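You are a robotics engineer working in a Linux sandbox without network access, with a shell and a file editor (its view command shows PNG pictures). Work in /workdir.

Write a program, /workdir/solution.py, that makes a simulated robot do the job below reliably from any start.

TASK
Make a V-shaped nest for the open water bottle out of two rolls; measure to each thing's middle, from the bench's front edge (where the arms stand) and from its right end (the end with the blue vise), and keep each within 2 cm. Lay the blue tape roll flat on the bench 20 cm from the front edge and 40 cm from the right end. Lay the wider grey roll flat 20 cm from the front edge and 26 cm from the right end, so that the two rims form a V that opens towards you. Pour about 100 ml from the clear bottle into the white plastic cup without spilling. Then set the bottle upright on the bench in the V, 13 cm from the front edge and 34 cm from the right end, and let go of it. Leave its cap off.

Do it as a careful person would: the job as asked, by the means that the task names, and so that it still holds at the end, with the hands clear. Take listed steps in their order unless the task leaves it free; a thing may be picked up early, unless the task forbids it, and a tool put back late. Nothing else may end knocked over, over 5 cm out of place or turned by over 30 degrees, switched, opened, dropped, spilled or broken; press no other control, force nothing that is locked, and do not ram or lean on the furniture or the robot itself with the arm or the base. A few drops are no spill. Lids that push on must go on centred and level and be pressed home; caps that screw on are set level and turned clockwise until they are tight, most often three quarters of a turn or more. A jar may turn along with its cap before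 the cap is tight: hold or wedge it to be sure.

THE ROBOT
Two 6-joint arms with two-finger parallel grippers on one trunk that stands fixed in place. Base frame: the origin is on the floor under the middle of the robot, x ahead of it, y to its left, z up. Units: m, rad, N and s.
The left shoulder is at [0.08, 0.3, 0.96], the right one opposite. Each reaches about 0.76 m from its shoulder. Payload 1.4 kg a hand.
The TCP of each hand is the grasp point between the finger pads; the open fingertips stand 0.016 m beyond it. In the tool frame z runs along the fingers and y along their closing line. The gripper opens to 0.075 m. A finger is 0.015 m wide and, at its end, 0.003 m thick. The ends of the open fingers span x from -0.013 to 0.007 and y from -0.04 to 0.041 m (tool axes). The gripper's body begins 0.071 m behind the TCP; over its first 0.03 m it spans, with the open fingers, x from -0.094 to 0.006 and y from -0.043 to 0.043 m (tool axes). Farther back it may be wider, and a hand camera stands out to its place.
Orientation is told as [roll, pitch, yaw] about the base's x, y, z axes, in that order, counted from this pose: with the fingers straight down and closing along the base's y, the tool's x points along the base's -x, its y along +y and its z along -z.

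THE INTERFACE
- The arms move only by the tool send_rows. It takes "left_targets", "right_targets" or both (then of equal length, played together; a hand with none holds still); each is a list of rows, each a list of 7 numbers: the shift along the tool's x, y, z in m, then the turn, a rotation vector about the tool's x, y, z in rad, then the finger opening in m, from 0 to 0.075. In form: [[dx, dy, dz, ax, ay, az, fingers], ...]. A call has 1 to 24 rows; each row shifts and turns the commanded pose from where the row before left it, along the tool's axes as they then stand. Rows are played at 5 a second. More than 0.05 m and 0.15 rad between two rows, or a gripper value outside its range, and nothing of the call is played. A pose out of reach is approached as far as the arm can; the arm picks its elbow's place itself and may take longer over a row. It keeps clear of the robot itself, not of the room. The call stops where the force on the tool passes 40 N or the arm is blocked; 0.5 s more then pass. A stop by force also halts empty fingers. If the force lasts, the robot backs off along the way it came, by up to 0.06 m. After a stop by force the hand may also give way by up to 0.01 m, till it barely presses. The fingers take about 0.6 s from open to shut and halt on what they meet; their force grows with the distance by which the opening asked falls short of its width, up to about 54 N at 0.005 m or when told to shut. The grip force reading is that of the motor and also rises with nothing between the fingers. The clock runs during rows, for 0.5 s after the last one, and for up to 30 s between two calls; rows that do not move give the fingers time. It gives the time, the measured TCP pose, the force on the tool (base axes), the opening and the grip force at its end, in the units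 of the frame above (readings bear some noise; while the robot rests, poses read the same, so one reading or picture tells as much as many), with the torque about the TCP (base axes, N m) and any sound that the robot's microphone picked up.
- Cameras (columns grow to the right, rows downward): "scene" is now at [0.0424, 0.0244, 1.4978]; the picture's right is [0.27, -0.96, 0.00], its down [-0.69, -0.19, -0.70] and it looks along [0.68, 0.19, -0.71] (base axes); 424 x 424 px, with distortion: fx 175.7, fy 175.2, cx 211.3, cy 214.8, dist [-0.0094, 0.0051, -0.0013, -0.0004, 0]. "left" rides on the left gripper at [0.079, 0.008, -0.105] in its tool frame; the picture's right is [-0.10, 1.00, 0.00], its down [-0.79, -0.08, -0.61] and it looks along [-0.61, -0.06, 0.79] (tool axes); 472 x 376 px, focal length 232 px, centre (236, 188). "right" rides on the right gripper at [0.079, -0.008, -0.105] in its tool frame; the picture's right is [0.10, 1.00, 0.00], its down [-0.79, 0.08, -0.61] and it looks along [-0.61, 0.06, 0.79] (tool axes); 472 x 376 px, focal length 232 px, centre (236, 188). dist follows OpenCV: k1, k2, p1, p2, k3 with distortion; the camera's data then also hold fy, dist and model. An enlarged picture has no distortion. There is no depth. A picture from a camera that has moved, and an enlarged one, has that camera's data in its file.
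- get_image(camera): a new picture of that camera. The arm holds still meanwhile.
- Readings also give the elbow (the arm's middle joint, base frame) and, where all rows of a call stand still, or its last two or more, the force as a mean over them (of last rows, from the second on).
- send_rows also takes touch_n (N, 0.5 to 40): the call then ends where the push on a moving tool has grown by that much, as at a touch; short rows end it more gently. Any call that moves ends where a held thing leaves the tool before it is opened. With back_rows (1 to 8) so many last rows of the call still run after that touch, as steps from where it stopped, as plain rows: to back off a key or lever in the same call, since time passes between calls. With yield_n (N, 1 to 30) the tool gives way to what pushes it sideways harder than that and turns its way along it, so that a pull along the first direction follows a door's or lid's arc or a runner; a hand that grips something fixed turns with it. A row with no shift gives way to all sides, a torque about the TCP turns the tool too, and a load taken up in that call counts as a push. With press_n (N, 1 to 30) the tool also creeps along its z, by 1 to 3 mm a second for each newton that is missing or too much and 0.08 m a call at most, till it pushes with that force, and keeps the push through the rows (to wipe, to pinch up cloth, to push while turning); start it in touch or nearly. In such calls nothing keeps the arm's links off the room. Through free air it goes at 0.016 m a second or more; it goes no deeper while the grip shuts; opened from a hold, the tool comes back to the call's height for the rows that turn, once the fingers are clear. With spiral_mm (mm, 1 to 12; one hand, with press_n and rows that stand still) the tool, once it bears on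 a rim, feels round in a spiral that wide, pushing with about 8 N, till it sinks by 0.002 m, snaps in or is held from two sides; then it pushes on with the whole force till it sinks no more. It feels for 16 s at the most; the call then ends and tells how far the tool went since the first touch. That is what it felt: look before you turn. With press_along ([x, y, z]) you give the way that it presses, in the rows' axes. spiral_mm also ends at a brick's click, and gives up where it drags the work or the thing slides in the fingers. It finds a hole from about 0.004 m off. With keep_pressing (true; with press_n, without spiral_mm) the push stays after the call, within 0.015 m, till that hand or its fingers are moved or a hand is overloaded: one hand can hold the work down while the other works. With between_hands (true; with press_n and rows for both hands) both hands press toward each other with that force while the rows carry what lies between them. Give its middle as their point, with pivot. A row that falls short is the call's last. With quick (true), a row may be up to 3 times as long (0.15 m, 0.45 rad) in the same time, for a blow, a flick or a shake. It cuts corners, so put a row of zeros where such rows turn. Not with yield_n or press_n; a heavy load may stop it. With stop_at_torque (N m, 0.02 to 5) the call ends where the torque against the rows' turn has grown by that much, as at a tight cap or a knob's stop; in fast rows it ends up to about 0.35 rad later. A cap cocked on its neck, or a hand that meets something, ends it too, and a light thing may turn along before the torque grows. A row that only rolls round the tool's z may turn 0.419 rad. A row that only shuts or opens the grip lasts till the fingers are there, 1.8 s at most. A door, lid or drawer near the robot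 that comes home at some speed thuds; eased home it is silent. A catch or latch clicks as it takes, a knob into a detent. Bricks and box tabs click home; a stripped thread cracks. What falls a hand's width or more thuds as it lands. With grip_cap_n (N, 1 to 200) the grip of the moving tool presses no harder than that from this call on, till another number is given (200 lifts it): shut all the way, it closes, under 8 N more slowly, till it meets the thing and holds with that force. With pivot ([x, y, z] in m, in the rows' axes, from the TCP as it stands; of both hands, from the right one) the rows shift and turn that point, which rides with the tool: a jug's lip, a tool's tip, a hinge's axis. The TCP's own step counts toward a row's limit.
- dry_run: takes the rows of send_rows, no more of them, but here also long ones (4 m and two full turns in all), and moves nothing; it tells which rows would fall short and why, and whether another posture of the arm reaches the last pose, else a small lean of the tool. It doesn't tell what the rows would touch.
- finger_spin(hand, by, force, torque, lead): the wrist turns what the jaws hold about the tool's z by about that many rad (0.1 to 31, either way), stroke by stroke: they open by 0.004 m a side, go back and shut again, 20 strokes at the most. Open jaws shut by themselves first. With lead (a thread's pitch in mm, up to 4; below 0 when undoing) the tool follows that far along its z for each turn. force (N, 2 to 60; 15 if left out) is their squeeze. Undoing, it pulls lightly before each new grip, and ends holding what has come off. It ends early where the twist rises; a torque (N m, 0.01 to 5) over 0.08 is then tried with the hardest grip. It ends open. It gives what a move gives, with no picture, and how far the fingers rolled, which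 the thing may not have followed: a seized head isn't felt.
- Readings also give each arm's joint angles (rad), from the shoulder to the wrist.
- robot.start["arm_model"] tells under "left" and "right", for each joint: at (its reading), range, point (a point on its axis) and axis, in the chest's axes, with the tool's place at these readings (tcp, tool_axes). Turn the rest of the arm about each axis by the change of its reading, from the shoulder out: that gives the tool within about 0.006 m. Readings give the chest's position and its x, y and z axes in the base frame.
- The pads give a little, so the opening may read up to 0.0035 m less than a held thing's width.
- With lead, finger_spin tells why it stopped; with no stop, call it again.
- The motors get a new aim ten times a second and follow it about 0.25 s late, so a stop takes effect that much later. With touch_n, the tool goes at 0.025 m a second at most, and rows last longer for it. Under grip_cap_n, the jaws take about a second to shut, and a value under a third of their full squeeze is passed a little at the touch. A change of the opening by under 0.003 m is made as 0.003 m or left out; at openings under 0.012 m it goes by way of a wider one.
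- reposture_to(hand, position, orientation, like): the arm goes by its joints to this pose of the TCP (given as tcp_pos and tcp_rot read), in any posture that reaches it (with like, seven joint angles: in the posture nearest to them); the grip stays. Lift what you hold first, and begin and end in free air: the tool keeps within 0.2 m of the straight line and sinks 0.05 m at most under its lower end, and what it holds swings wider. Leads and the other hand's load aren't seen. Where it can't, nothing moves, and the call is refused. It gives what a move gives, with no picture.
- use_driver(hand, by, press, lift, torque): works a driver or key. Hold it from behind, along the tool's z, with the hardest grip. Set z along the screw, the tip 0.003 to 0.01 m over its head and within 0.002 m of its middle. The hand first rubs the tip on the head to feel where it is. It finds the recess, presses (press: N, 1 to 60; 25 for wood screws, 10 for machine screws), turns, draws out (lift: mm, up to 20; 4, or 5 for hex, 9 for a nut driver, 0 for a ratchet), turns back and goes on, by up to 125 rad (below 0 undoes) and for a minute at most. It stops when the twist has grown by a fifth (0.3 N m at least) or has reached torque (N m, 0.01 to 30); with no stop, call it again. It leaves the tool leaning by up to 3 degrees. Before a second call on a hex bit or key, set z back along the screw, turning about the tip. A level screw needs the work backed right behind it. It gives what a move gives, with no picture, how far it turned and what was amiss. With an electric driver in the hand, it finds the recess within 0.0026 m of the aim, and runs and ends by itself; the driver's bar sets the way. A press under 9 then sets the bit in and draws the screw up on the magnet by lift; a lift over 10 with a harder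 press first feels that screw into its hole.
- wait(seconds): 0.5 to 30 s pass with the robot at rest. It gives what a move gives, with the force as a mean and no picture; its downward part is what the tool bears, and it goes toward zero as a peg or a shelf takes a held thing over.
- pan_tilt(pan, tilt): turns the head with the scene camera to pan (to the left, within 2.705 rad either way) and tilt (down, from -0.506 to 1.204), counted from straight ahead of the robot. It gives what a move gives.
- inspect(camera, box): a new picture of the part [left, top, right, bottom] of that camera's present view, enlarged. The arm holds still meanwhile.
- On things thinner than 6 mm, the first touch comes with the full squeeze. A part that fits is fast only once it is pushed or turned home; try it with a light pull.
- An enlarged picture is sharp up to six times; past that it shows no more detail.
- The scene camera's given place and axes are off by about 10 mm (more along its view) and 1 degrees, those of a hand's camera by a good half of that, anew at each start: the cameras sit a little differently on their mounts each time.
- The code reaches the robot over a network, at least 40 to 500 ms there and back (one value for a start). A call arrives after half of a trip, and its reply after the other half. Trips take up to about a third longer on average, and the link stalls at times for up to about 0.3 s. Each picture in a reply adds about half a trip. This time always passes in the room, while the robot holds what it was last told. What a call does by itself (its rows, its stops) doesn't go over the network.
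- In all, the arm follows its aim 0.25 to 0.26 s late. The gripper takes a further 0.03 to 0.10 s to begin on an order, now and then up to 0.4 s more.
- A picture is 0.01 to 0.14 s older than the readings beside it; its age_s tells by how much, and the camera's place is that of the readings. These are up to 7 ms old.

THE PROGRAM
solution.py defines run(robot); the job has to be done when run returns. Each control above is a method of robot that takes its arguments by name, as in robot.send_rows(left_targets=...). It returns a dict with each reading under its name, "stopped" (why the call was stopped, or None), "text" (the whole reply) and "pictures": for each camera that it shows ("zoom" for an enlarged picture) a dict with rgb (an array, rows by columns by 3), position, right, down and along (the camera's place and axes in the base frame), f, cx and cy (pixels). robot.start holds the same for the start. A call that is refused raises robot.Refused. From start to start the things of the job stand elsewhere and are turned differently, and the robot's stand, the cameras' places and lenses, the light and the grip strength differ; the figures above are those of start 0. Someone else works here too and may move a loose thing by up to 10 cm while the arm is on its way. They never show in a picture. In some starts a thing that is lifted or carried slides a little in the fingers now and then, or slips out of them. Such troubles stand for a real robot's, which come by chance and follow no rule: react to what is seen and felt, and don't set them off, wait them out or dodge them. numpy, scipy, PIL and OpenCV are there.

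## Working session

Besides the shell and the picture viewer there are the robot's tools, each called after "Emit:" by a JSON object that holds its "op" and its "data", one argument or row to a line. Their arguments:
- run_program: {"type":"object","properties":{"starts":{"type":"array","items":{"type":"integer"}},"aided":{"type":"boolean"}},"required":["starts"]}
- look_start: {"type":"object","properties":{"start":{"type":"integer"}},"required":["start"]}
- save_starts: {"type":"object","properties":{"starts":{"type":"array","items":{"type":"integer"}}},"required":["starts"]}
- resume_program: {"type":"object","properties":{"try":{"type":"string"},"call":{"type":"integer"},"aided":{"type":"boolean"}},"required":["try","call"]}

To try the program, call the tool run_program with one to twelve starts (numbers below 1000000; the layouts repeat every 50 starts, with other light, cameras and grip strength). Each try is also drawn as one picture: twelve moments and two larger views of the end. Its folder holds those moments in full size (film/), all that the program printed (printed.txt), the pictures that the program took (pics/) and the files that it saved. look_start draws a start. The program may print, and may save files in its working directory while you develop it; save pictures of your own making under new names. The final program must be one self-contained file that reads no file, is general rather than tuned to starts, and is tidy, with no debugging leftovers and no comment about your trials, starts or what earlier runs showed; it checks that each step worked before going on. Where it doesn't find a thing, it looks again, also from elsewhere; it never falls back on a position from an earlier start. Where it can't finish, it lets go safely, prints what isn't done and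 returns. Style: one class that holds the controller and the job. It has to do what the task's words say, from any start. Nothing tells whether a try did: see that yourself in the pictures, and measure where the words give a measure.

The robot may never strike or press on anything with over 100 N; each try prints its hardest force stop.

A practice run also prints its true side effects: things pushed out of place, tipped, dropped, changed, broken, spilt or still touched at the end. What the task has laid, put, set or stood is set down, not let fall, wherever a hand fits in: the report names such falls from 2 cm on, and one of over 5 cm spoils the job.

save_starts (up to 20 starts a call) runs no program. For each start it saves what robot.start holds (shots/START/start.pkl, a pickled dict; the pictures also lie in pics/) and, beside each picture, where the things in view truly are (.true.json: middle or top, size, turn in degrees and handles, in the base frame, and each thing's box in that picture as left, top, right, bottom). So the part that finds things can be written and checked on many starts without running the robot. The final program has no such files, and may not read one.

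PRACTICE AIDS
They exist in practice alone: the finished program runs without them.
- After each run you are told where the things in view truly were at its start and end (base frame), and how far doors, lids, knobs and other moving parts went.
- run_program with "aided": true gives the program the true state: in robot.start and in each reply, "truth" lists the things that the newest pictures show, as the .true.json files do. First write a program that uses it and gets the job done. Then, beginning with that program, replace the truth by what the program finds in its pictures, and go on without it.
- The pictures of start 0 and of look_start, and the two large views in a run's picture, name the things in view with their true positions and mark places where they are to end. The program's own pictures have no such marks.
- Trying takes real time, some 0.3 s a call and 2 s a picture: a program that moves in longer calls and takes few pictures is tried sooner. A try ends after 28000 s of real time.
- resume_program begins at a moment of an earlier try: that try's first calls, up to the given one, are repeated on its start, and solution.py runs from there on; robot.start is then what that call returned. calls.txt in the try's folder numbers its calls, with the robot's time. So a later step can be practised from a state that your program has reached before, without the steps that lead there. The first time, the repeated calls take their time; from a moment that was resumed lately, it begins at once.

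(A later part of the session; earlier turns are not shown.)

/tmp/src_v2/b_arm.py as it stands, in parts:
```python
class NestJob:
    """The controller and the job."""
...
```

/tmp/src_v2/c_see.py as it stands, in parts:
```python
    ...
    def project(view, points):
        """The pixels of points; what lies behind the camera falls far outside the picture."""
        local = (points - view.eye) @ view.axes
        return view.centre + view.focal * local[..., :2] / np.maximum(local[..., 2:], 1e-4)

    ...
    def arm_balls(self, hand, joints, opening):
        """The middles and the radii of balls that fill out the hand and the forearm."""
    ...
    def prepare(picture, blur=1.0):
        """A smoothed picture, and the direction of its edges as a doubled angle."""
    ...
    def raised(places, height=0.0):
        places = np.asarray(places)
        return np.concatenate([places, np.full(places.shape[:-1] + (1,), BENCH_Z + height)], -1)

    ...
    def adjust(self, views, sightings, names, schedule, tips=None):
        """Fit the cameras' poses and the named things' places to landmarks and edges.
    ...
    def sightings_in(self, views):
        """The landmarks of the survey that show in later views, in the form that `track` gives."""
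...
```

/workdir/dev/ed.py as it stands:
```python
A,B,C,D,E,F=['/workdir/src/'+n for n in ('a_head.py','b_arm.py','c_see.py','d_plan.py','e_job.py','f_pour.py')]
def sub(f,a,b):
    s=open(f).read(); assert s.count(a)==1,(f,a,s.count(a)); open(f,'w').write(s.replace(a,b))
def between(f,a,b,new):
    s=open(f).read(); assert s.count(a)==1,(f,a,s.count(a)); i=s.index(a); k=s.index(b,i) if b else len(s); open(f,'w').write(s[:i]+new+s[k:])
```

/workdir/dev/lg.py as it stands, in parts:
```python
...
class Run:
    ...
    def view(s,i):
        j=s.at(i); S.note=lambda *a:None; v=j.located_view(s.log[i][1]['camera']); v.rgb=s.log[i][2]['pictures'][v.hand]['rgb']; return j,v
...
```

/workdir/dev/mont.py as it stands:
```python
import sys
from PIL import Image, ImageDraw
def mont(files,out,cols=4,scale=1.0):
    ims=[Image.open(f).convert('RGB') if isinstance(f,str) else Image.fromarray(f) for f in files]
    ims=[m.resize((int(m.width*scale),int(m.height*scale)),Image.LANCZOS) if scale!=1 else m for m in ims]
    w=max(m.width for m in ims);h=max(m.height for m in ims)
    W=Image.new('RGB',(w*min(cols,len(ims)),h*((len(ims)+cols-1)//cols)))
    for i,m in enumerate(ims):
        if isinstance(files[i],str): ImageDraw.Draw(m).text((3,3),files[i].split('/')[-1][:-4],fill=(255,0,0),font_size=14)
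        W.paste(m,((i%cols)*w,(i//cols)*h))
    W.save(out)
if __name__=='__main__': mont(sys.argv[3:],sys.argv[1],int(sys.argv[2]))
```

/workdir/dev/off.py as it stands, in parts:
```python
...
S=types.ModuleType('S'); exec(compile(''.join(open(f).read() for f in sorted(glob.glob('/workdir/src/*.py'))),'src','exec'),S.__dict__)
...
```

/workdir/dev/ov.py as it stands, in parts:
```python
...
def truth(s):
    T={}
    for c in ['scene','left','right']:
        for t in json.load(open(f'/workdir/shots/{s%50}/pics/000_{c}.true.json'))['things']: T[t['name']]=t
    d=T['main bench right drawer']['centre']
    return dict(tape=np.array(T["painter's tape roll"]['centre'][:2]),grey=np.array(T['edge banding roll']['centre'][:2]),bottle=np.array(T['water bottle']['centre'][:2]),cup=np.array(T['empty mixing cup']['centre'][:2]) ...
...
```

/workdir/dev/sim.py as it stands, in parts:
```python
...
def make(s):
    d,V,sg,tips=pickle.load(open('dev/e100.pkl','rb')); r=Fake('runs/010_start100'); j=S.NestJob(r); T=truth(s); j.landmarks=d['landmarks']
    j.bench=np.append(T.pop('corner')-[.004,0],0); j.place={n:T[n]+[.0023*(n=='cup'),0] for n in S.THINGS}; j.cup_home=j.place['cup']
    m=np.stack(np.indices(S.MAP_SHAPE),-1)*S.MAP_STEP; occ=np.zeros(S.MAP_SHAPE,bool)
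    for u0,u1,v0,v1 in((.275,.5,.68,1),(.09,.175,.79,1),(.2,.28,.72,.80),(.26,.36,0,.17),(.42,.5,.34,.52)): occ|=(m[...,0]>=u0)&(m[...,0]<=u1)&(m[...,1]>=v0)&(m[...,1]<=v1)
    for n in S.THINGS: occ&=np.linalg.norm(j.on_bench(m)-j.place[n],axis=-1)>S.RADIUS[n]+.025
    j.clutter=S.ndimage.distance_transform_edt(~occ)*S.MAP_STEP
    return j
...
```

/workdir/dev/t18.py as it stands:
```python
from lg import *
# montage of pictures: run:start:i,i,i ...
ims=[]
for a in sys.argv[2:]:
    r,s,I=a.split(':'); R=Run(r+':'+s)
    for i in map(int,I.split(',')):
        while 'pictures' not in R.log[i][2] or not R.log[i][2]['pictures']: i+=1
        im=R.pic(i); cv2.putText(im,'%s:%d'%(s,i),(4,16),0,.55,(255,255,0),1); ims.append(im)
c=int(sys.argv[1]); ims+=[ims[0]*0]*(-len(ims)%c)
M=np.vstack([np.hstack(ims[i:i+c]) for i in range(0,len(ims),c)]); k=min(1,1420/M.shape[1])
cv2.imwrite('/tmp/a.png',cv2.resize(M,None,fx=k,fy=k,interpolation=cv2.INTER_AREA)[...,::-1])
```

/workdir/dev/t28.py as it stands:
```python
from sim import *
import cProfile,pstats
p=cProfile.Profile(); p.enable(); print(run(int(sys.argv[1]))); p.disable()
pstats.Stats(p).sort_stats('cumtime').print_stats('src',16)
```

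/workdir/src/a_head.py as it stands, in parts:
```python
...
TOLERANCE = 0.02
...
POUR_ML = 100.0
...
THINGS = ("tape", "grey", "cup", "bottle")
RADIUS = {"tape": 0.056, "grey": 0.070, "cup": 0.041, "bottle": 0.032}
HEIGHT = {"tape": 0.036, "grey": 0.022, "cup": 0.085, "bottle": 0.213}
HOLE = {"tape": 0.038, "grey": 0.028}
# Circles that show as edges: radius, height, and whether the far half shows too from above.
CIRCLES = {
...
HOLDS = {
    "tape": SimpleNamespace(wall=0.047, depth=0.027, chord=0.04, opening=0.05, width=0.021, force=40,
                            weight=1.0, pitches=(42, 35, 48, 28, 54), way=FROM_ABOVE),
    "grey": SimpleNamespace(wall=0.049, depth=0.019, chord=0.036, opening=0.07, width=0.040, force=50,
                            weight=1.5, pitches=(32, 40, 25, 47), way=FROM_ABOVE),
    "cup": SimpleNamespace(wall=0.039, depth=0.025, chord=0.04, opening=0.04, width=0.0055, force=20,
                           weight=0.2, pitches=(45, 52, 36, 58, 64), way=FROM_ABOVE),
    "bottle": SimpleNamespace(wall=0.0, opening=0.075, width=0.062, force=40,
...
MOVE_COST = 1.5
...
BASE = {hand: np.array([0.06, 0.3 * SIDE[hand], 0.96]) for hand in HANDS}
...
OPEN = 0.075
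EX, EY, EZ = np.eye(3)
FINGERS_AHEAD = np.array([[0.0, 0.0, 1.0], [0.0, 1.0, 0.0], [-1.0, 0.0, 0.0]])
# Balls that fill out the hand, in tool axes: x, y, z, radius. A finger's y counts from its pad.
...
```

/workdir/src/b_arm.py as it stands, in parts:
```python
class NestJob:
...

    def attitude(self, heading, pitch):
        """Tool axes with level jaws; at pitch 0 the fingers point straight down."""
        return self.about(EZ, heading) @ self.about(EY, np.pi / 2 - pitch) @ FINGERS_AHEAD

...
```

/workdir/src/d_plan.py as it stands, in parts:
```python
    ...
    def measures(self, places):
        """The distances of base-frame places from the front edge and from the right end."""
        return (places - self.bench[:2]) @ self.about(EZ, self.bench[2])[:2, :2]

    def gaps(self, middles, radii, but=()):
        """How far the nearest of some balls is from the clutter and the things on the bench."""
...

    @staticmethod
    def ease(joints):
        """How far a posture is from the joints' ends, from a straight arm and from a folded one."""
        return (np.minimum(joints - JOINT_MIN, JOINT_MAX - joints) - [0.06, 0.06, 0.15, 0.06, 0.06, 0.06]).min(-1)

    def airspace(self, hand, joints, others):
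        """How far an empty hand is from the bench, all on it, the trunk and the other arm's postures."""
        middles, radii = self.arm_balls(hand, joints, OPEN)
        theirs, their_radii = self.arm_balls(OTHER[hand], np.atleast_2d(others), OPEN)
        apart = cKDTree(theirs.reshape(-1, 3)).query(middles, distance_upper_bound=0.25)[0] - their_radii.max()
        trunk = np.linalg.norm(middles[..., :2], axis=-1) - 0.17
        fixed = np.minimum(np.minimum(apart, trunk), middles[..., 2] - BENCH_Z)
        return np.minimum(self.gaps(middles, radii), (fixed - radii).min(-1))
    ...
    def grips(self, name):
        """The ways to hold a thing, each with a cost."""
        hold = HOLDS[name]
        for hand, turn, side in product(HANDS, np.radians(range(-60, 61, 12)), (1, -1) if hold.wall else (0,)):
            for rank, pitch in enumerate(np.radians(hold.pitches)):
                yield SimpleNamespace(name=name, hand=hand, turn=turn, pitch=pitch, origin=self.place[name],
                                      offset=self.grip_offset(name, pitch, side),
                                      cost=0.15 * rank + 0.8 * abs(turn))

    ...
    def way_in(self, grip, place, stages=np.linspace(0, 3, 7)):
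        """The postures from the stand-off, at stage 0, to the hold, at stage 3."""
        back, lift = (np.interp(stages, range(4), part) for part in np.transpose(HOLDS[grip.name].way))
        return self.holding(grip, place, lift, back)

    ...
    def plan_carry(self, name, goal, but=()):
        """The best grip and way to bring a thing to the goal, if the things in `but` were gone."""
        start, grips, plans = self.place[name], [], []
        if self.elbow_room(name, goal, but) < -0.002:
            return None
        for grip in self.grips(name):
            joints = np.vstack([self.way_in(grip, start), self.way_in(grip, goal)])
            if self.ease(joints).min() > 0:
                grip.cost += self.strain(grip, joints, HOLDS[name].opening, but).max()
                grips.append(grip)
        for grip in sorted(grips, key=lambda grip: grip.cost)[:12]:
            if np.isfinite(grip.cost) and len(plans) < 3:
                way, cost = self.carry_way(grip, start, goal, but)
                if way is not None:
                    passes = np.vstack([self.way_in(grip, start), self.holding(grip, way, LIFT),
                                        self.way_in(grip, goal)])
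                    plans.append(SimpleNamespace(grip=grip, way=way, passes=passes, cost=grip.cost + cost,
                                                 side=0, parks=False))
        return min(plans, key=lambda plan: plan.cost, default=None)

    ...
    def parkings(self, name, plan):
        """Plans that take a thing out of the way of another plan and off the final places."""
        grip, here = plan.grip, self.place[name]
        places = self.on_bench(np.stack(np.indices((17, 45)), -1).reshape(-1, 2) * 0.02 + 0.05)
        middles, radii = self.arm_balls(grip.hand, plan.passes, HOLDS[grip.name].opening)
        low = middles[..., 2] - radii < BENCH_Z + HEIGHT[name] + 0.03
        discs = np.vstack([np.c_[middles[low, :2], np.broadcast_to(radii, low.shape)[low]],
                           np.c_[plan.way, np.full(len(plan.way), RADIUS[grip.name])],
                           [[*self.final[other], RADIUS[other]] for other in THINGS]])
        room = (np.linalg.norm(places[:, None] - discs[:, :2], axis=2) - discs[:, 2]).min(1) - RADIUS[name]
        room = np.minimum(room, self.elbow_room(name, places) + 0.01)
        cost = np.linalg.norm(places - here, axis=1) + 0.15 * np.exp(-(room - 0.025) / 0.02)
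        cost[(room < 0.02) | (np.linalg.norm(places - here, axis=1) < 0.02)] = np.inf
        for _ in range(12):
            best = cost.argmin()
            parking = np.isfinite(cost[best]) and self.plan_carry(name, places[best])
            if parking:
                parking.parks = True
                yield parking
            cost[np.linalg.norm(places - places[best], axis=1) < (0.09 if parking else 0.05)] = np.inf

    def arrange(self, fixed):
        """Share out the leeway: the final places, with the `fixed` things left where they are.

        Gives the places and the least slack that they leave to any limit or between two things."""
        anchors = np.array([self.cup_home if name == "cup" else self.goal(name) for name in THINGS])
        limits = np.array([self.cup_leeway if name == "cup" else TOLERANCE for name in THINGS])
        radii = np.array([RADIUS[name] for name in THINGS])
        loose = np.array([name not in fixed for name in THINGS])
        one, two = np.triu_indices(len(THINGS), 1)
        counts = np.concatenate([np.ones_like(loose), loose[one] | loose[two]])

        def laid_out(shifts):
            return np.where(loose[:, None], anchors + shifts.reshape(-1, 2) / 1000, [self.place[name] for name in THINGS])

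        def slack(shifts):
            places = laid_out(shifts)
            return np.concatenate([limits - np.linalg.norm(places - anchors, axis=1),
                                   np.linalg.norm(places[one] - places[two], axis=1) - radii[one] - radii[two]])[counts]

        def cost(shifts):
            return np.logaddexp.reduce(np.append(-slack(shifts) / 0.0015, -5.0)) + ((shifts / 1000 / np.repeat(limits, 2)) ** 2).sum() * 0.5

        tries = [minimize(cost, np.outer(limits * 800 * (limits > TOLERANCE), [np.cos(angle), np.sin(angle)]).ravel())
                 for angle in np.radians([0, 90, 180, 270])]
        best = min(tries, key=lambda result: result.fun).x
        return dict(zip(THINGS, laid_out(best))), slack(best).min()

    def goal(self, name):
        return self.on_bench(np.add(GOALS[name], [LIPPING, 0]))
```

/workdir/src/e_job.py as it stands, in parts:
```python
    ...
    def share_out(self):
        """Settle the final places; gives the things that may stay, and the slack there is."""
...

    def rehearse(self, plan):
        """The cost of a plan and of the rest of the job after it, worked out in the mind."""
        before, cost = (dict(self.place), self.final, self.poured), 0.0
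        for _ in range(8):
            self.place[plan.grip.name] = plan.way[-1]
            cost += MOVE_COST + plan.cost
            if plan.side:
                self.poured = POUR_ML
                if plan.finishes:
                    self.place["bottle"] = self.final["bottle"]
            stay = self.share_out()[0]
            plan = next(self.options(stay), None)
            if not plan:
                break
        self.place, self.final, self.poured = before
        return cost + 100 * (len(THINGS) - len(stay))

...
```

```bash
cd /workdir && PYTHONPATH=dev python - <<'E'
from ed import *
between(B,'    @staticmethod\n    def turn(vector):','    def attitude','''    @staticmethod
    def about(axis, angle):
        """Rotation matrices about unit axes."""
        skew, angle = axis.dot(SKEW), np.asarray(angle)[..., None, None]
        return AXES + np.sin(angle) * skew + (1 - np.cos(angle)) * (skew @ skew)

    def turn(self, vector):
        """Rotation matrices of rotation vectors."""
        angle = np.linalg.norm(vector, axis=-1)
        return self.about(vector / (angle[..., None] + 1e-15), angle)

''')
sub(A,'EX, EY, EZ = np.eye(3)\n','EX, EY, EZ = AXES = np.eye(3)\nSKEW = np.cross(AXES[:, None], AXES)\n')
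between(E,'    def rehearse(self, plan):',None,'''    def rehearse(self, stay, plan):
        """The cost of a plan and of the rest of the job after it, worked out in the mind."""
        before, stay, cost = (dict(self.place), self.poured), set(stay), 0.0
        for _ in range(8):
            name = plan.grip.name
            self.place[name] = self.final[name] if plan.finishes else plan.way[-1]
            self.poured = POUR_ML if plan.side else self.poured
            stay = stay | {name} if plan.finishes else stay - {name}
            cost += MOVE_COST + plan.cost
            plan = next(self.options(stay), None)
            if not plan:
                break
        self.place, self.poured = before
        return cost + 100 * (len(THINGS) - len(stay))

    def next_plan(self, stay):
        """The first option if it is plain sailing, else the one that makes the job easiest."""
        options = self.options(stay)
        first = next(options, None)
        if not first or first.finishes and first.cost < MOVE_COST:
            return first
        return min([first, *islice(options, 6)], key=partial(self.rehearse, stay))
''')
sub(D,'side=0, parks=False))','side=0, finishes=True))')
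sub(D,'parking.parks = True','parking.finishes = False')
sub(D,'''            joints = np.vstack([self.way_in(grip, start), self.way_in(grip, goal)])
''','''            joints = self.way_in(grip, np.array([[start], [goal]]))
''')
E
python - <<'E'
import sys; sys.path.insert(0,'/workdir/dev')
from off import *
from scipy.spatial.transform import Rotation as R
j=S.NestJob.__new__(S.NestJob); v=np.random.randn(4,3); print(abs(j.turn(v)-R.from_rotvec(v).as_matrix()).max(), abs(j.about(S.EZ,np.array([.3]))-R.from_rotvec([0,0,.3]).as_matrix()).max())
E
OMP_NUM_THREADS=1 OPENBLAS_NUM_THREADS=1 timeout 500 python dev/t28.py 8 | cut -c1-150 | grep -v '^$' | head -14
```

```text
1.1657341758564144e-15 1.1102230246251565e-16
8 (13s) slack 13.0|Bl t0 p73 s0 66,730 c0.7|Tl t-12 p48 s-1 203,399 c1.1|Gr t-12 p32 s-1 203,256 c0.5|POURBl t24 p80 s1 197,620 c1.1|ok
         7162476 function calls (7154280 primitive calls) in 13.468 seconds
   Ordered by: cumulative time
   List reduced from 425 to 56 due to restriction <'src'>
   List reduced from 56 to 16 due to restriction <16>
   ncalls  tottime  percall  cumtime  percall filename:lineno(function)
        4    0.000    0.000    9.575    2.394 src:1312(next_plan)
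       61    0.001    0.000    9.574    0.157 src:1274(options)
        7    0.001    0.000    6.566    0.938 src:1297(rehearse)
       46    0.042    0.001    5.154    0.112 src:902(plan_carry)
       16    0.044    0.003    4.255    0.266 src:922(plan_pour)
       60    0.000    0.000    4.198    0.070 src:1276(bring)
       42    0.001    0.000    4.197    0.100 src:1257(with_way_made)
        6    0.000    0.000    3.812    0.635 src:1243(share_out)
```

```bash
cd /workdir && time OMP_NUM_THREADS=1 OPENBLAS_NUM_THREADS=1 timeout 570 python dev/sim.py > /tmp/sim2.txt; python - <<'E'
import re
for l in open('/tmp/sim2.txt'):
    p=l.strip().split('|'); 
    print(p[0].replace('slack ',''),' '.join((x.split()[0].replace('POURB','P')+('@'+x.split()[4] if x[0]=='B' or (x[0]=='C' and int(x.split()[4].split(',')[0])<90) else '')+('!'+x.split()[5] if float(x.split()[5][1:])>1.6 else '')) if len(x.split())==6 else x for x in p[1:] if x!='ok'))
E
```

```text
0 (17s) 0.1 Bl@66,690 Cl Tl Gr Pl
1 (8s) 12.9 Bl@146,750 Tl Gr Pl
2 (20s) 12.9 Bl@165,730 Tl!c2.0 Gr Pl
3 (4s) 4.5 Cl Tl Gr Pl
4 (9s) 4.7 Cl Bl@66,730 Tl Gr Pl
5 (11s) 11.2 Cl Bl@126,730 Tl Gr Pl
6 (17s) 6.9 Cr Bl@146,750 Tl Gr Pl
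7 (11s) 3.2 Bl@126,730 Cl Tl Gr Pl
8 (9s) 13.0 Bl@66,730 Tl Gr Pl
9 (41s) 13.1 Bl@66,710 Cl@45,250 Tl Gr!c1.8 Pl Cl
10 (18s) 13.1 Br@45,270 Tl Gr Pl
11 (18s) 2.1 Cl@45,770 Tl Gr Cl Pl
12 (11s) 12.7 Cl Bl@66,710 Tl Gr Pl
13 (10s) 5.1 Cl Bl@45,250 Tl Gr Pl
14 (10s) 12.3 Bl@146,730 Cl Tl Gr Pl
15 (10s) 10.0 Cl Br@45,250 Tl Gr Pl
16 (16s) 12.7 Cl Br@45,270 Tl!c1.7 Gr Pl
17 (18s) 12.2 Cl Bl@165,730 Tl!c1.8 Gr Pl
18 (15s) 13.0 Bl@45,250 Tl Gr Pl
19 (13s) 7.2 Cl Bl@86,710 Tl Gr Pl
20 (12s) 7.4 Cl Bl@146,750 Tl Gr Pl
21 (13s) 12.3 Cl Br@45,270 Tl Gr Pl
22 (22s) 12.3 Cl Br@45,270 Tl!c1.7 Gr Pl
23 (13s) 8.2 Cl Bl@326,570 Tl Gr Pl
24 (49s) 12.8 Bl@45,270 Cl@66,710 Tl Gr!c1.7 Cl Pl
25 (13s) 6.8 Cl Bl@346,570 Tl Gr Pl
26 (15s) 12.9 Cl Bl@45,750 Tl Gr Pl
27 (15s) 12.6 Cl Bl@126,750 Tl Gr Pl
28 (16s) 12.6 Cl Br@45,270 Tl Gr Pl
29 (40s) 12.2 Bl@165,730 Cl@66,690 Tl Gr Cl Pl
real	9m30.011s
user	0m0.461s
sys	0m0.079s
```

```bash
cd /workdir && cat > dev/brief.py <<'E'
import sys
for l in sys.stdin:
    p=l.strip().split('|'); 
    print(p[0].replace('slack ',''),' '.join((x.split()[0].replace('POURB','P')+('@'+x.split()[4] if x[0]=='B' or (x[0]=='C' and int(x.split()[4].split(',')[0])<90) else '')+('!'+x.split()[5] if float(x.split()[5][1:])>1.6 else '')) if len(x.split())==6 else x for x in p[1:] if x!='ok'),flush=True)
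E
OMP_NUM_THREADS=1 OPENBLAS_NUM_THREADS=1 timeout 560 python dev/sim.py $(seq 31 49) 30 | python dev/brief.py; python - <<'E'
import sys; sys.path.insert(0,'dev')
from ov import truth
for s in (30,40,9,24,11):
    T=truth(s); c=T.pop('corner'); print(s,{n:((p-c)*1e3).round().astype(int).tolist() for n,p in T.items()},c)
E
```

```text
31 (18s) 9.4 Bl@66,730 Cl Tl Gr Pl
32 (16s) 7.6 Cl Bl@145,750 Tl!c2.3 Gr Pl
33 (16s) 11.9 Bl@66,730 Cl Tl Gr Pl
34 (49s) 13.1 Bl@105,730 Cr@45,250 Tl Gr Pl Cr
35 (19s) 12.8 Br@345,430 Tl Gr Pl!c2.3
36 (16s) 12.9 Bl@86,710 Tl Gr Pl
37 (13s) 12.8 Bl@45,270 Tl Gr Pl
38 (18s) 6.9 Cl Bl@326,550 Tl Gr Pl
39 (13s) 7.4 Bl@365,590 Cl Tl Gr Pl
40 (1s) 12.8 Cl FAIL ['cup']
41 (9s) 12.9 Cl Bl@45,270 Tl Gr Pl
42 (15s) 12.4 Bl@66,730 Cl Tl Gr Pl
43 (11s) 11.8 Bl@66,730 Cl Tl Gr Pl
44 (13s) 12.5 Cl Br@45,270 Tl Gr Pl
45 (11s) 6.0 Bl@126,730 Cl Tl Gr Pl
46 (20s) 7.2 Cl Bl@126,750 Tl Gr Pl
47 (15s) 12.7 Cl Bl@145,750 Tl Gr Pl
48 (18s) 12.4 Cl Bl@106,730 Tl Gr Pl
49 (39s) 13.1 Bl@66,710 Cl@45,250 Tl Gr Cl Pl
30 {'tape': [215, 539], 'grey': [168, 122], 'bottle': [70, 523], 'cup': [239, 391]} [ 0.472 -0.35 ]
40 {'tape': [198, 620], 'grey': [157, 127], 'bottle': [66, 581], 'cup': [193, 485]} [ 0.472 -0.4  ]
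9 {'tape': [198, 620], 'grey': [150, 139], 'bottle': [62, 584], 'cup': [103, 460]} [ 0.472 -0.35 ]
24 {'tape': [198, 620], 'grey': [157, 167], 'bottle': [73, 407], 'cup': [188, 476]} [ 0.472 -0.35 ]
11 {'tape': [186, 565], 'grey': [158, 100], 'bottle': [36, 418], 'cup': [199, 434]} [ 0.422 -0.4  ]
```

```bash
cd /workdir && cat > dev/t29.py <<'E'
from sim import *
s=int(sys.argv[1]); name=sys.argv[2]
j=make(s); j.share_out(); o=[]
print({n:(j.measures(p)*1e3).round() for n,p in j.final.items()})
for g in j.grips(name):
    q=j.way_in(g,np.array([[j.place[name]],[j.final[name]]]))
    e=j.ease(q); m,r=j.arm_balls(g.hand,q,S.HOLDS[name].opening)
    k=(np.minimum(q-S.JOINT_MIN,S.JOINT_MAX-q)-[.06,.06,.15,.06,.06,.06]).reshape(-1,6).min(0).argmin()
    o.append((round(e.min(),2),g.hand,round(np.degrees(g.turn)),round(np.degrees(g.pitch)),np.sign(g.offset[1]),e.min(1).round(2),k,{n:(j.gaps(m,r,[x for x in S.THINGS if x!=n]).min(1)*1e3).round().tolist() for n in S.THINGS if n!=name}))
for x in sorted(o,key=lambda x:-x[0])[:int(sys.argv[3])]: print(*x)
E
python dev/t29.py 40 tape 8; python dev/t29.py 30 cup 12
```

```text
{'tape': array([209., 400.]), 'grey': array([207., 257.]), 'cup': array([196., 510.]), 'bottle': array([128., 340.])}
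-0.14 left -24 54 -1.0 [ 0.82 -0.14] 2 {'grey': [82.0, 141.0], 'cup': [24.0, 5.0], 'bottle': [-27.0, 11.0]}
-0.14 left 24 54 1.0 [ 0.82 -0.14] 2 {'grey': [22.0, 192.0], 'cup': [22.0, -14.0], 'bottle': [-31.0, 21.0]}
-0.21 left -60 42 1.0 [-0.21 -0.21] 2 {'grey': [12.0, 126.0], 'cup': [12.0, -8.0], 'bottle': [4.0, -44.0]}
-0.21 left -60 35 1.0 [-0.21 -0.21] 2 {'grey': [12.0, 131.0], 'cup': [12.0, 2.0], 'bottle': [-6.0, -38.0]}
-0.21 left -60 48 1.0 [-0.21 -0.21] 2 {'grey': [11.0, 123.0], 'cup': [11.0, -15.0], 'bottle': [11.0, -53.0]}
-0.21 left -60 28 1.0 [-0.21 -0.21] 2 {'grey': [14.0, 140.0], 'cup': [14.0, 11.0], 'bottle': [-15.0, -31.0]}
-0.21 left -60 54 1.0 [-0.21 -0.21] 2 {'grey': [4.0, 120.0], 'cup': [4.0, -15.0], 'bottle': [4.0, -53.0]}
-0.21 left -60 42 -1.0 [-0.21 -0.21] 2 {'grey': [44.0, 156.0], 'cup': [44.0, 8.0], 'bottle': [-14.0, -28.0]}
{'tape': array([190., 406.]), 'grey': array([206., 258.]), 'cup': array([289., 379.]), 'bottle': array([126., 335.])}
-0.21 left -60 45 1.0 [-0.21 -0.21] 2 {'tape': [34.0, 27.0], 'grey': [146.0, 141.0], 'bottle': [-45.0, -43.0]}
-0.21 left -60 52 1.0 [-0.21 -0.21] 2 {'tape': [25.0, 22.0], 'grey': [140.0, 138.0], 'bottle': [-38.0, -46.0]}
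-0.21 left -60 36 1.0 [-0.21 -0.21] 2 {'tape': [40.0, 32.0], 'grey': [153.0, 149.0], 'bottle': [-46.0, -46.0]}
-0.21 left -60 58 1.0 [-0.21 -0.21] 2 {'tape': [13.0, 11.0], 'grey': [137.0, 136.0], 'bottle': [-41.0, -47.0]}
-0.21 left -60 64 1.0 [-0.21 -0.21] 2 {'tape': [1.0, -2.0], 'grey': [133.0, 137.0], 'bottle': [-40.0, -43.0]}
-0.21 left -60 45 -1.0 [-0.21 -0.21] 2 {'tape': [49.0, 42.0], 'grey': [170.0, 166.0], 'bottle': [-40.0, -44.0]}
-0.21 left -60 52 -1.0 [-0.21 -0.21] 2 {'tape': [34.0, 27.0], 'grey': [166.0, 160.0], 'bottle': [-39.0, -39.0]}
-0.21 left -60 36 -1.0 [-0.21 -0.21] 2 {'tape': [68.0, 59.0], 'grey': [182.0, 177.0], 'bottle': [-39.0, -46.0]}
-0.21 left -60 58 -1.0 [-0.21 -0.21] 2 {'tape': [20.0, 15.0], 'grey': [164.0, 161.0], 'bottle': [-34.0, -40.0]}
-0.21 left -60 64 -1.0 [-0.21 -0.21] 2 {'tape': [6.0, 3.0], 'grey': [159.0, 158.0], 'bottle': [-39.0, -48.0]}
-0.21 left -48 45 1.0 [-0.21 -0.21] 2 {'tape': [29.0, 22.0], 'grey': [153.0, 150.0], 'bottle': [-35.0, -39.0]}
-0.21 left -48 52 1.0 [-0.21 -0.21] 2 {'tape': [22.0, 18.0], 'grey': [147.0, 142.0], 'bottle': [-36.0, -44.0]}
```

```bash
cd /workdir && PYTHONPATH=dev python - <<'E'
from ed import *
sub(A,'pitches=(42, 35, 48, 28, 54)','pitches=(42, 35, 48, 28, 53, 57)')
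sub(A,'pitches=(45, 52, 36, 58, 64)','pitches=(45, 52, 36, 58, 64, 70)')
E
python - <<'E'
import sys; sys.path.insert(0,'/workdir/dev')
from sim import *
j=make(1)
for n in S.THINGS:
    best={}
    r=np.arange(.5,.85,.002); P=S.BASE['left'][:2]+np.outer(r,[.93,-.3676]); 
    for g in j.grips(n):
        if g.hand=='left':
            g.origin=P[100]
            e=j.ease(j.way_in(g,P[:,None])).min(1); k=round(np.degrees(g.pitch))
            if (e>0).any(): best.setdefault(k,{}); t=round(np.degrees(g.turn)); best[k][t]=max(best[k].get(t,0),r[e>0].max())
    print(n,{k:[round(float(v.get(t,0)),3) for t in (0,24,48)] for k,v in best.items()})
E
python - <<'E'
import sys; sys.path.insert(0,'/workdir/dev')
from ov import truth; import numpy as np
from collections import Counter
print(Counter(tuple(truth(s)['corner'].round(3)) for s in range(50)))
E
```

```text
tape {42: [0.624, 0.634, 0.616], 48: [0.648, 0.658, 0.636], 53: [0.67, 0.678, 0.652], 57: [0.684, 0.694, 0.664], 35: [0.592, 0.606, 0.594], 28: [0.56, 0.576, 0.572]}
grey {40: [0.62, 0.632, 0.616], 47: [0.65, 0.662, 0.638], 32: [0.584, 0.598, 0.59], 25: [0.55, 0.568, 0.568]}
cup {52: [0.646, 0.65, 0.62], 58: [0.672, 0.674, 0.64], 64: [0.694, 0.698, 0.66], 70: [0.714, 0.718, 0.68], 45: [0.616, 0.622, 0.596], 36: [0.572, 0.582, 0.564]}
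bottle {80: [0.754, 0.736, 0.686], 73: [0.74, 0.722, 0.67], 66: [0.722, 0.704, 0.654], 58: [0.694, 0.678, 0.628], 50: [0.662, 0.648, 0.604]}
Counter({(np.float64(0.372), np.float64(-0.35)): 13, (np.float64(0.422), np.float64(-0.4)): 11, (np.float64(0.472), np.float64(-0.35)): 9, (np.float64(0.422), np.float64(-0.35)): 7, (np.float64(0.372), np.float64(-0.4)): 4, (np.float64(0.422), np.float64(-0.3)): 3, (np.float64(0.372), np.float64(-0.3)): 2, (np.float64(0.472), np.float64(-0.4)): 1})
```

```bash
cd /workdir && PYTHONPATH=dev python - <<'E'
from ed import *
sub(A,'pitches=(45, 52, 36, 58, 64, 70)','pitches=(45, 52, 36, 58, 64, 70, 76)')
sub(A,'HOLE = {"tape": 0.038, "grey": 0.028}\n','REACH = {"tape": 0.685, "grey": 0.655, "cup": 0.728, "bottle": 0.745}\n')
between(D,'    def arrange','    def goal','''    def arrange(self, fixed):
        """Share out the leeway: the final places, with the `fixed` things left where they are.

        Gives the places and the least slack that they leave to any limit or between two things.
        """
        anchors = np.array([self.cup_home if name == "cup" else self.goal(name) for name in THINGS])
        limits = np.array([self.cup_leeway if name == "cup" else TOLERANCE for name in THINGS])
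        radii, reach, now = (np.array([table[name] for name in THINGS]) for table in (RADIUS, REACH, self.place))
        loose = np.array([name not in fixed for name in THINGS])
        one, two = np.triu_indices(len(THINGS), 1)
        counts = np.concatenate([np.ones_like(loose), loose[one] | loose[two]])

        def laid_out(shares):
            return np.where(loose[:, None], anchors + limits[:, None] * shares.reshape(-1, 2), now)

        def slack(places):
            apart = np.linalg.norm(places[one] - places[two], axis=1) - radii[one] - radii[two]
            return np.concatenate([limits - np.linalg.norm(places - anchors, axis=1), apart])[counts]

        def cost(shares):
            places = laid_out(shares)
            beyond = np.linalg.norm(np.abs(places) - BASE["left"][:2], axis=1) - reach
            return (np.logaddexp.reduce(np.append(-slack(places) / 0.0015, -5.0)) + 0.5 * shares @ shares
                    + (np.maximum(beyond[loose], 0) ** 2).sum() / 0.002 ** 2)

        tries = [minimize(cost, np.outer(0.8 * (limits > TOLERANCE), way).ravel(), tol=1e-3)
                 for way in ((1, 0), (0, 1), (-1, 0), (0, -1))]
        places = laid_out(min(tries, key=lambda result: result.fun).x)
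        return dict(zip(THINGS, places)), slack(places).min()

''')
E
grep -n HOLE src/*; OMP_NUM_THREADS=1 OPENBLAS_NUM_THREADS=1 timeout 400 python dev/sim.py 40 30 0 3 7 11 | cut -c1-250
```

```text
40 (47s) slack 12.8|Bl t0 p80 s0 106,730 c0.2|Cl t0 p58 s1 45,250 c0.8|Tl t-12 p57 s-1 204,400 c1.3|Gr t0 p47 s-1 203,256 c1.4|Cl t0 p52 s-1 192,510 c0.9|POURBl t12 p80 s1 170,635 c0.8|ok
30 (13s) slack 1.8|Bl t0 p80 s0 186,650 c0.3|Cl t0 p76 s-1 278,419 c1.1|Tl t-12 p48 s-1 182,398 c0.8|Gr t-12 p47 s-1 202,258 c1.0|POURBl t0 p80 s1 287,546 c0.7|ok
0 (22s) slack 0.1|Bl t0 p73 s0 66,690 c0.6|Cl t0 p58 s-1 268,438 c0.5|Tl t0 p42 s-1 182,392 c0.4|Gr t-24 p40 s-1 201,258 c0.7|POURBl t0 p80 s1 265,565 c1.1|ok
3 (5s) slack 4.5|Cl t0 p58 s1 286,393 c0.6|Tl t0 p42 s1 185,403 c1.5|Gr t-24 p32 s-1 202,257 c0.6|POURBl t0 p80 s1 302,518 c1.1|ok
7 (12s) slack 3.2|Cr t0 p76 s-1 265,454 c1.0|Bl t0 p73 s0 66,730 c0.6|Tl t0 p48 s-1 187,391 c0.7|Gr t-12 p32 s-1 201,256 c0.5|POURBl t0 p80 s1 279,580 c1.2|ok
11 (24s) slack 2.1|Cl t0 p52 s1 45,770 c1.0|Tl t-12 p53 s1 202,382 c1.2|Gr t-12 p32 s-1 199,251 c0.5|Cl t-12 p45 s1 200,481 c0.7|POURBl t0 p80 s1 210,608 c0.9|ok
```

```bash
cd /workdir && PYTHONPATH=dev python - <<'E'
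from ed import *
sub(D,'cost=0.15 * rank + 0.8 * abs(turn)','cost=0.1 * rank + 0.03 * rank ** 2 + 0.8 * abs(turn)')
E
cat dev/t23.py; grep -E "POUR|level|tilt" runs/012_start14/notes.txt | tail -22 | tr '\n' ';'; python dev/t18.py 4 012:1:214,251,254,266 012:14:273,301,307,316
```

```text
from lg import *
# unwrap the far inner wall of the cup through the pour; bottle's level before and after
def closeup(R,j,v,i):
    c=j.prepare(R.log[i][2]['pictures']['zoom']); c.eye,c.axes=v.eye,v.axes; c.free=np.ones(c.grain.shape,bool); c.rgb=R.log[i][2]['pictures']['zoom']['rgb']; return c
out=[];bs=[]
for a,i0,b0,b1 in (('012:1',213,206,285),('012:14',272,265,345)):
    R=Run(a); j,v=R.view(i0); c=closeup(R,j,v,i0+1); v.close_ups['cup']=c
    j.place={'cup':j.place['cup']}; j.adjust([v],j.sightings_in([v]),{'cup':.01},[(.7,r) for r in (4,3,2,1.5,1,1)]); c.eye,c.axes=v.eye,v.axes
    t=j.place['cup']-v.eye[:2]; print('elev',np.degrees(np.arctan2(v.eye[2]-.89,np.linalg.norm(t))),np.linalg.norm(t))
    idx=[k for k in range(i0,len(R.log)) if R.log[k][0]=='inspect' and R.log[k][1]==R.log[i0+1][1] or (k>i0 and R.log[k][0]=='inspect' and R.log[k-1][0] in('wait','send_rows'))]
    ang=np.arctan2(t[1],t[0])+np.linspace(-1.3,1.3,130); H=np.arange(-.005,.09,.00025)[::-1,None,None]
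    P=j.raised(j.place['cup'])+np.stack([np.cos(ang),np.sin(ang),0*ang],-1)*(S.CUP_INSIDE+S.CUP_FLARE*H)+H*S.EZ
    for k in {"012:1":(214,251,254,257,260,263,266,272),"012:14":(316,325,331)}[a]:
        cc=closeup(R,j,v,k); u=cv2.remap(cc.rgb,np.float32(j.project(cc,P)),None,cv2.INTER_LINEAR); u[19::40,:8]=255,0,0; u[19::40,62:68]=255,0,0; out.append(u)
    for b in (b0,b1):
        j,v=R.view(b); g=j.grip; tcp,A=j.pose_at(g.hand,v.joints+v.play); L=j.attitude(0,g.pitch)
        yy,hh=np.meshgrid(np.arange(-.04,.04,.0005),np.arange(.02,.21,.0005)[::-1]); xx=-np.sqrt(np.maximum(.032**2-yy**2,0))
        Pb=tcp+((np.stack([xx,yy,hh],-1)-g.offset)@L)@A.T; u=cv2.remap(v.rgb,np.float32(j.project(v,Pb)),None,cv2.INTER_CUBIC); u[19::20,:6]=255,0,0; u[19::100,:16]=255,0,0; bs.append(u)
o=np.hstack(out)
cv2.imwrite('/tmp/a.png',o[...,::-1])
295 tilt 67.5 0;298 level [4.2] 0.004996;298 tilt 70 0;301 level [16.5] 0.004164;301 tilt 72.5 0;304 level [11.5] 0.004241;304 tilt 75 0;307 level [12.0] 0.00571;307 tilt 77.5 0;310 level [51.2] 0.005087;310 tilt 80 0;313 level [45.0] 0.005408;313 tilt 82.5 0;316 level [7.5] 0.01143;316 tilt 85 0;319 level [17.5] 0.05158;319 tilt 87.5 57.61;322 level [26.0] 0.05217;322 tilt 88.71 92.59;325 level [29.0] 0.04852;325 tilt 89.11 105.2;331 level [31.5] 0.07617;
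```

View /tmp/a.png

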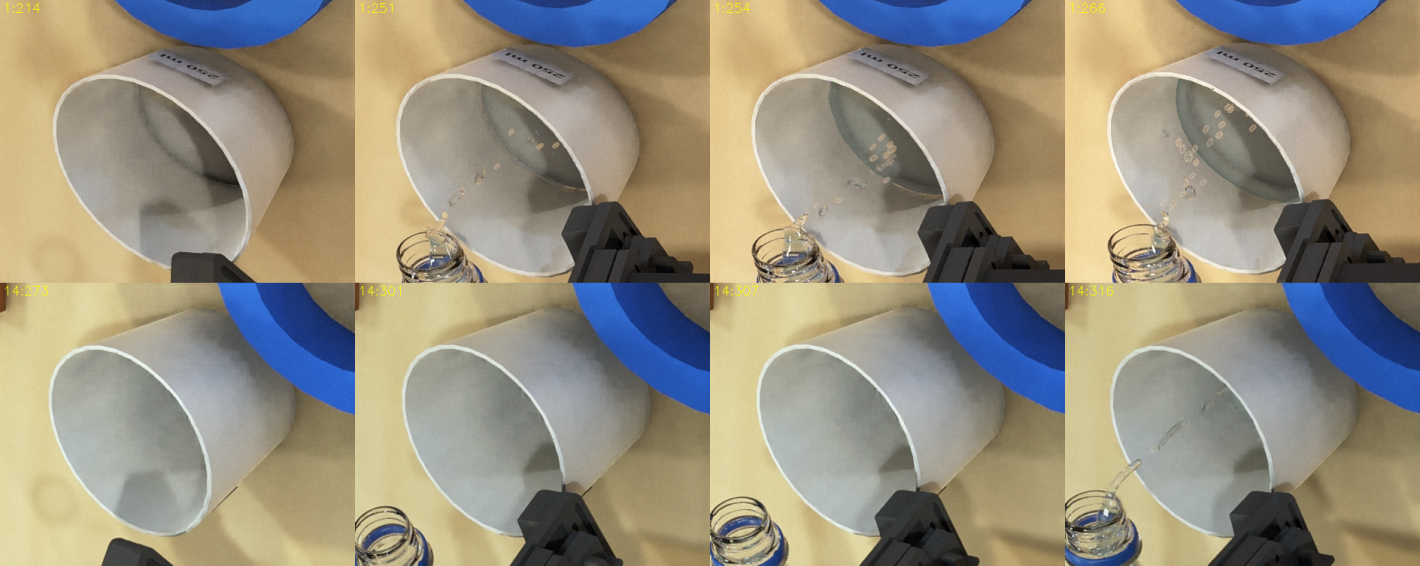

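```bash
cd /workdir && cat > dev/t30.py <<'E'
from lg import *
from scipy import ndimage
def closeup(R,j,v,i):
    c=j.prepare(R.log[i][2]['pictures']['zoom']); c.eye,c.axes=v.eye,v.axes; c.free=np.ones(c.grain.shape,bool); return c
for a,i0,ks in (('012:1',213,(218,233,236,245,248,251,254,257,260,263,266,272)),('012:14',272,(298,307,310,313,316,319,322,325,331))):
    R=Run(a); j,v=R.view(i0); e=closeup(R,j,v,i0+1); v.close_ups['cup']=e
    j.place={'cup':j.place['cup']}; j.adjust([v],j.sightings_in([v]),{'cup':.01},[(.7,r) for r in (4,3,2,1.5,1,1)]); e.eye,e.axes=v.eye,v.axes
    p0=j.place['cup'].copy()
    def wall(c):
        t=j.place['cup']-c.eye[:2]; ang=np.arctan2(t[1],t[0])+np.linspace(-.8,.8,81); H=np.arange(-.001,.06,.00025)[:,None,None]
        P=j.raised(j.place['cup'])+np.stack([np.cos(ang),np.sin(ang),0*ang],-1)*(S.CUP_INSIDE+S.CUP_FLARE*H)+H*S.EZ
        return np.log(cv2.remap(c.image,np.float32(j.project(c,P)),None,cv2.INTER_LINEAR)+10),H.ravel()
    b,H=wall(e)
    for k in ks:
        c=closeup(R,j,v,k); v.close_ups['cup']=c; j.place['cup']=p0.copy()
        S.PLAY_SPREAD=1e-5; v.play0=v.play; 
        f=j.fault[v.hand].copy(); j.fault[v.hand]=f+np.pad(v.play,(0,9)); pl=v.play; v.play=np.zeros(6)
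        j.adjust([v],(np.zeros(0,int),np.zeros(0,int),np.zeros((0,2))),{'cup':.01},[(.7,r) for r in (3,2,1.5,1,1)]); j.fault[v.hand]=f; v.play=pl; S.PLAY_SPREAD=.005
        n,_=wall(c); d=n-b; o=[]
        for sig in (2,4):
            g=ndimage.gaussian_filter1d(d,sig,axis=0,order=1)*sig*2.5
            for nm,f in (('tint',g[...,0]-g[...,1:].mean(-1)),('red',g[...,0]),('mix',g[...,0]-.7*g[...,1:].mean(-1))):
                m=np.median(f,1); o.append('%s%d %4.1f %.3f'%(nm,sig,H[m.argmax()]*1e3,m.max()))
        print(k,((j.place['cup']-p0)*1e3).round(1),' | '.join(o))
E
python dev/t30.py
```

```text
218 [ 0.2 -0.1] tint2  2.3 0.003 | red2  0.8 0.009 | mix2  1.3 0.002 | tint4  2.8 0.005 | red4  0.5 0.009 | mix4  1.7 0.003
233 [ 0.7 -0.5] tint2  3.0 0.004 | red2 39.5 0.010 | mix2 39.2 0.003 | tint4  2.5 0.007 | red4 35.8 0.012 | mix4 35.5 0.004
236 [ 0.8 -0.5] tint2  3.3 0.002 | red2  1.5 0.016 | mix2  1.5 0.006 | tint4  2.8 0.003 | red4  1.7 0.016 | mix4  3.3 0.006
245 [-0.1 -0. ] tint2  9.3 0.004 | red2 14.0 0.037 | mix2 13.0 0.013 | tint4  9.5 0.009 | red4 14.2 0.070 | mix4 12.8 0.024
248 [0.3 0.2] tint2  8.0 0.004 | red2 11.5 0.036 | mix2 11.2 0.013 | tint4  8.2 0.007 | red4 12.0 0.064 | mix4 11.5 0.021
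251 [ 0.2 -0. ] tint2 13.8 0.016 | red2 13.8 0.025 | mix2 14.0 0.018 | tint4 13.8 0.029 | red4 14.0 0.041 | mix4 14.2 0.034
254 [ 0.1 -0. ] tint2 21.5 0.019 | red2 21.2 0.033 | mix2 21.2 0.021 | tint4 21.5 0.038 | red4 21.5 0.099 | mix4 21.5 0.053
257 [0.1 0.4] tint2 23.0 0.023 | red2 23.0 0.047 | mix2 23.0 0.030 | tint4 23.0 0.046 | red4 23.0 0.110 | mix4 23.0 0.065
260 [0.1 0.3] tint2 26.0 0.017 | red2 26.2 0.034 | mix2 26.2 0.024 | tint4 26.0 0.037 | red4 26.2 0.100 | mix4 26.2 0.053
263 [-0.1  0. ] tint2 26.0 0.010 | red2 26.5 0.015 | mix2 26.8 0.010 | tint4 26.2 0.030 | red4 25.8 0.034 | mix4 26.0 0.029
266 [-0.   0.1] tint2 30.5 0.007 | red2 31.2 0.026 | mix2 30.8 0.010 | tint4 27.5 0.019 | red4 30.8 0.068 | mix4 30.2 0.026
272 [ 1.  -0.3] tint2 29.0 0.006 | red2 30.5 0.018 | mix2 29.2 0.007 | tint4 27.5 0.012 | red4 29.0 0.049 | mix4 27.8 0.019
298 [ 0.3 -0.6] tint2 19.5 0.002 | red2 29.8 0.007 | mix2 29.8 0.003 | tint4 12.2 0.002 | red4 29.8 0.008 | mix4 29.2 0.003
307 [ 0.6 -0.7] tint2 15.2 0.002 | red2 30.0 0.007 | mix2 45.5 0.004 | tint4 14.5 0.003 | red4 30.0 0.009 | mix4 45.2 0.005
310 [ 1.3 -0.6] tint2 11.5 0.002 | red2 41.8 0.008 | mix2 35.2 0.003 | tint4 12.0 0.003 | red4 42.0 0.010 | mix4 45.2 0.004
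313 [1.5 0.3] tint2 45.5 0.002 | red2 41.5 0.009 | mix2 45.5 0.003 | tint4 15.2 0.002 | red4 41.5 0.014 | mix4 41.8 0.004
316 [1.3 0.2] tint2  4.8 0.008 | red2  4.8 0.008 | mix2  5.0 0.007 | tint4  4.5 0.013 | red4  4.5 0.014 | mix4  5.2 0.014
319 [1.5 0.4] tint2 15.8 0.037 | red2 15.8 0.110 | mix2 15.8 0.060 | tint4 15.5 0.054 | red4 16.0 0.154 | mix4 15.8 0.085
322 [1.2 0.8] tint2 23.2 0.049 | red2 23.2 0.140 | mix2 23.2 0.076 | tint4 23.5 0.069 | red4 23.5 0.187 | mix4 23.5 0.101
325 [1.6 0.7] tint2 26.2 0.046 | red2 26.5 0.134 | mix2 26.2 0.069 | tint4 26.2 0.062 | red4 26.5 0.174 | mix4 26.2 0.095
331 [ 2.2 -0.3] tint2 29.5 0.060 | red2 29.5 0.183 | mix2 29.5 0.097 | tint4 29.8 0.085 | red4 29.8 0.275 | mix4 29.8 0.141
```

```bash
cd /workdir && python - <<'E'
s=open('dev/t30.py').read()
s=s.replace("n,_=wall(c); d=n-b; o=[]","n,_=wall(c); d=n-b; o=[]\n        if k in (248,254,263,266,272,316,325,331): OUT.append(cv2.resize(np.vstack([np.exp(n)[::-1]*1.3,np.clip(128+(d-d.mean(-1,keepdims=True))[::-1]*1500,0,255)]),(170,490)))").replace("for a,i0,ks","OUT=[]\nfor a,i0,ks").replace("print(k,","0 and print(k,")+"cv2.imwrite('/tmp/a.png',np.clip(np.hstack(OUT),0,255).astype(np.uint8)[...,::-1])\n"
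open('dev/t31.py','w').write(s)
E
python dev/t31.py
```

```text
(no output)
```

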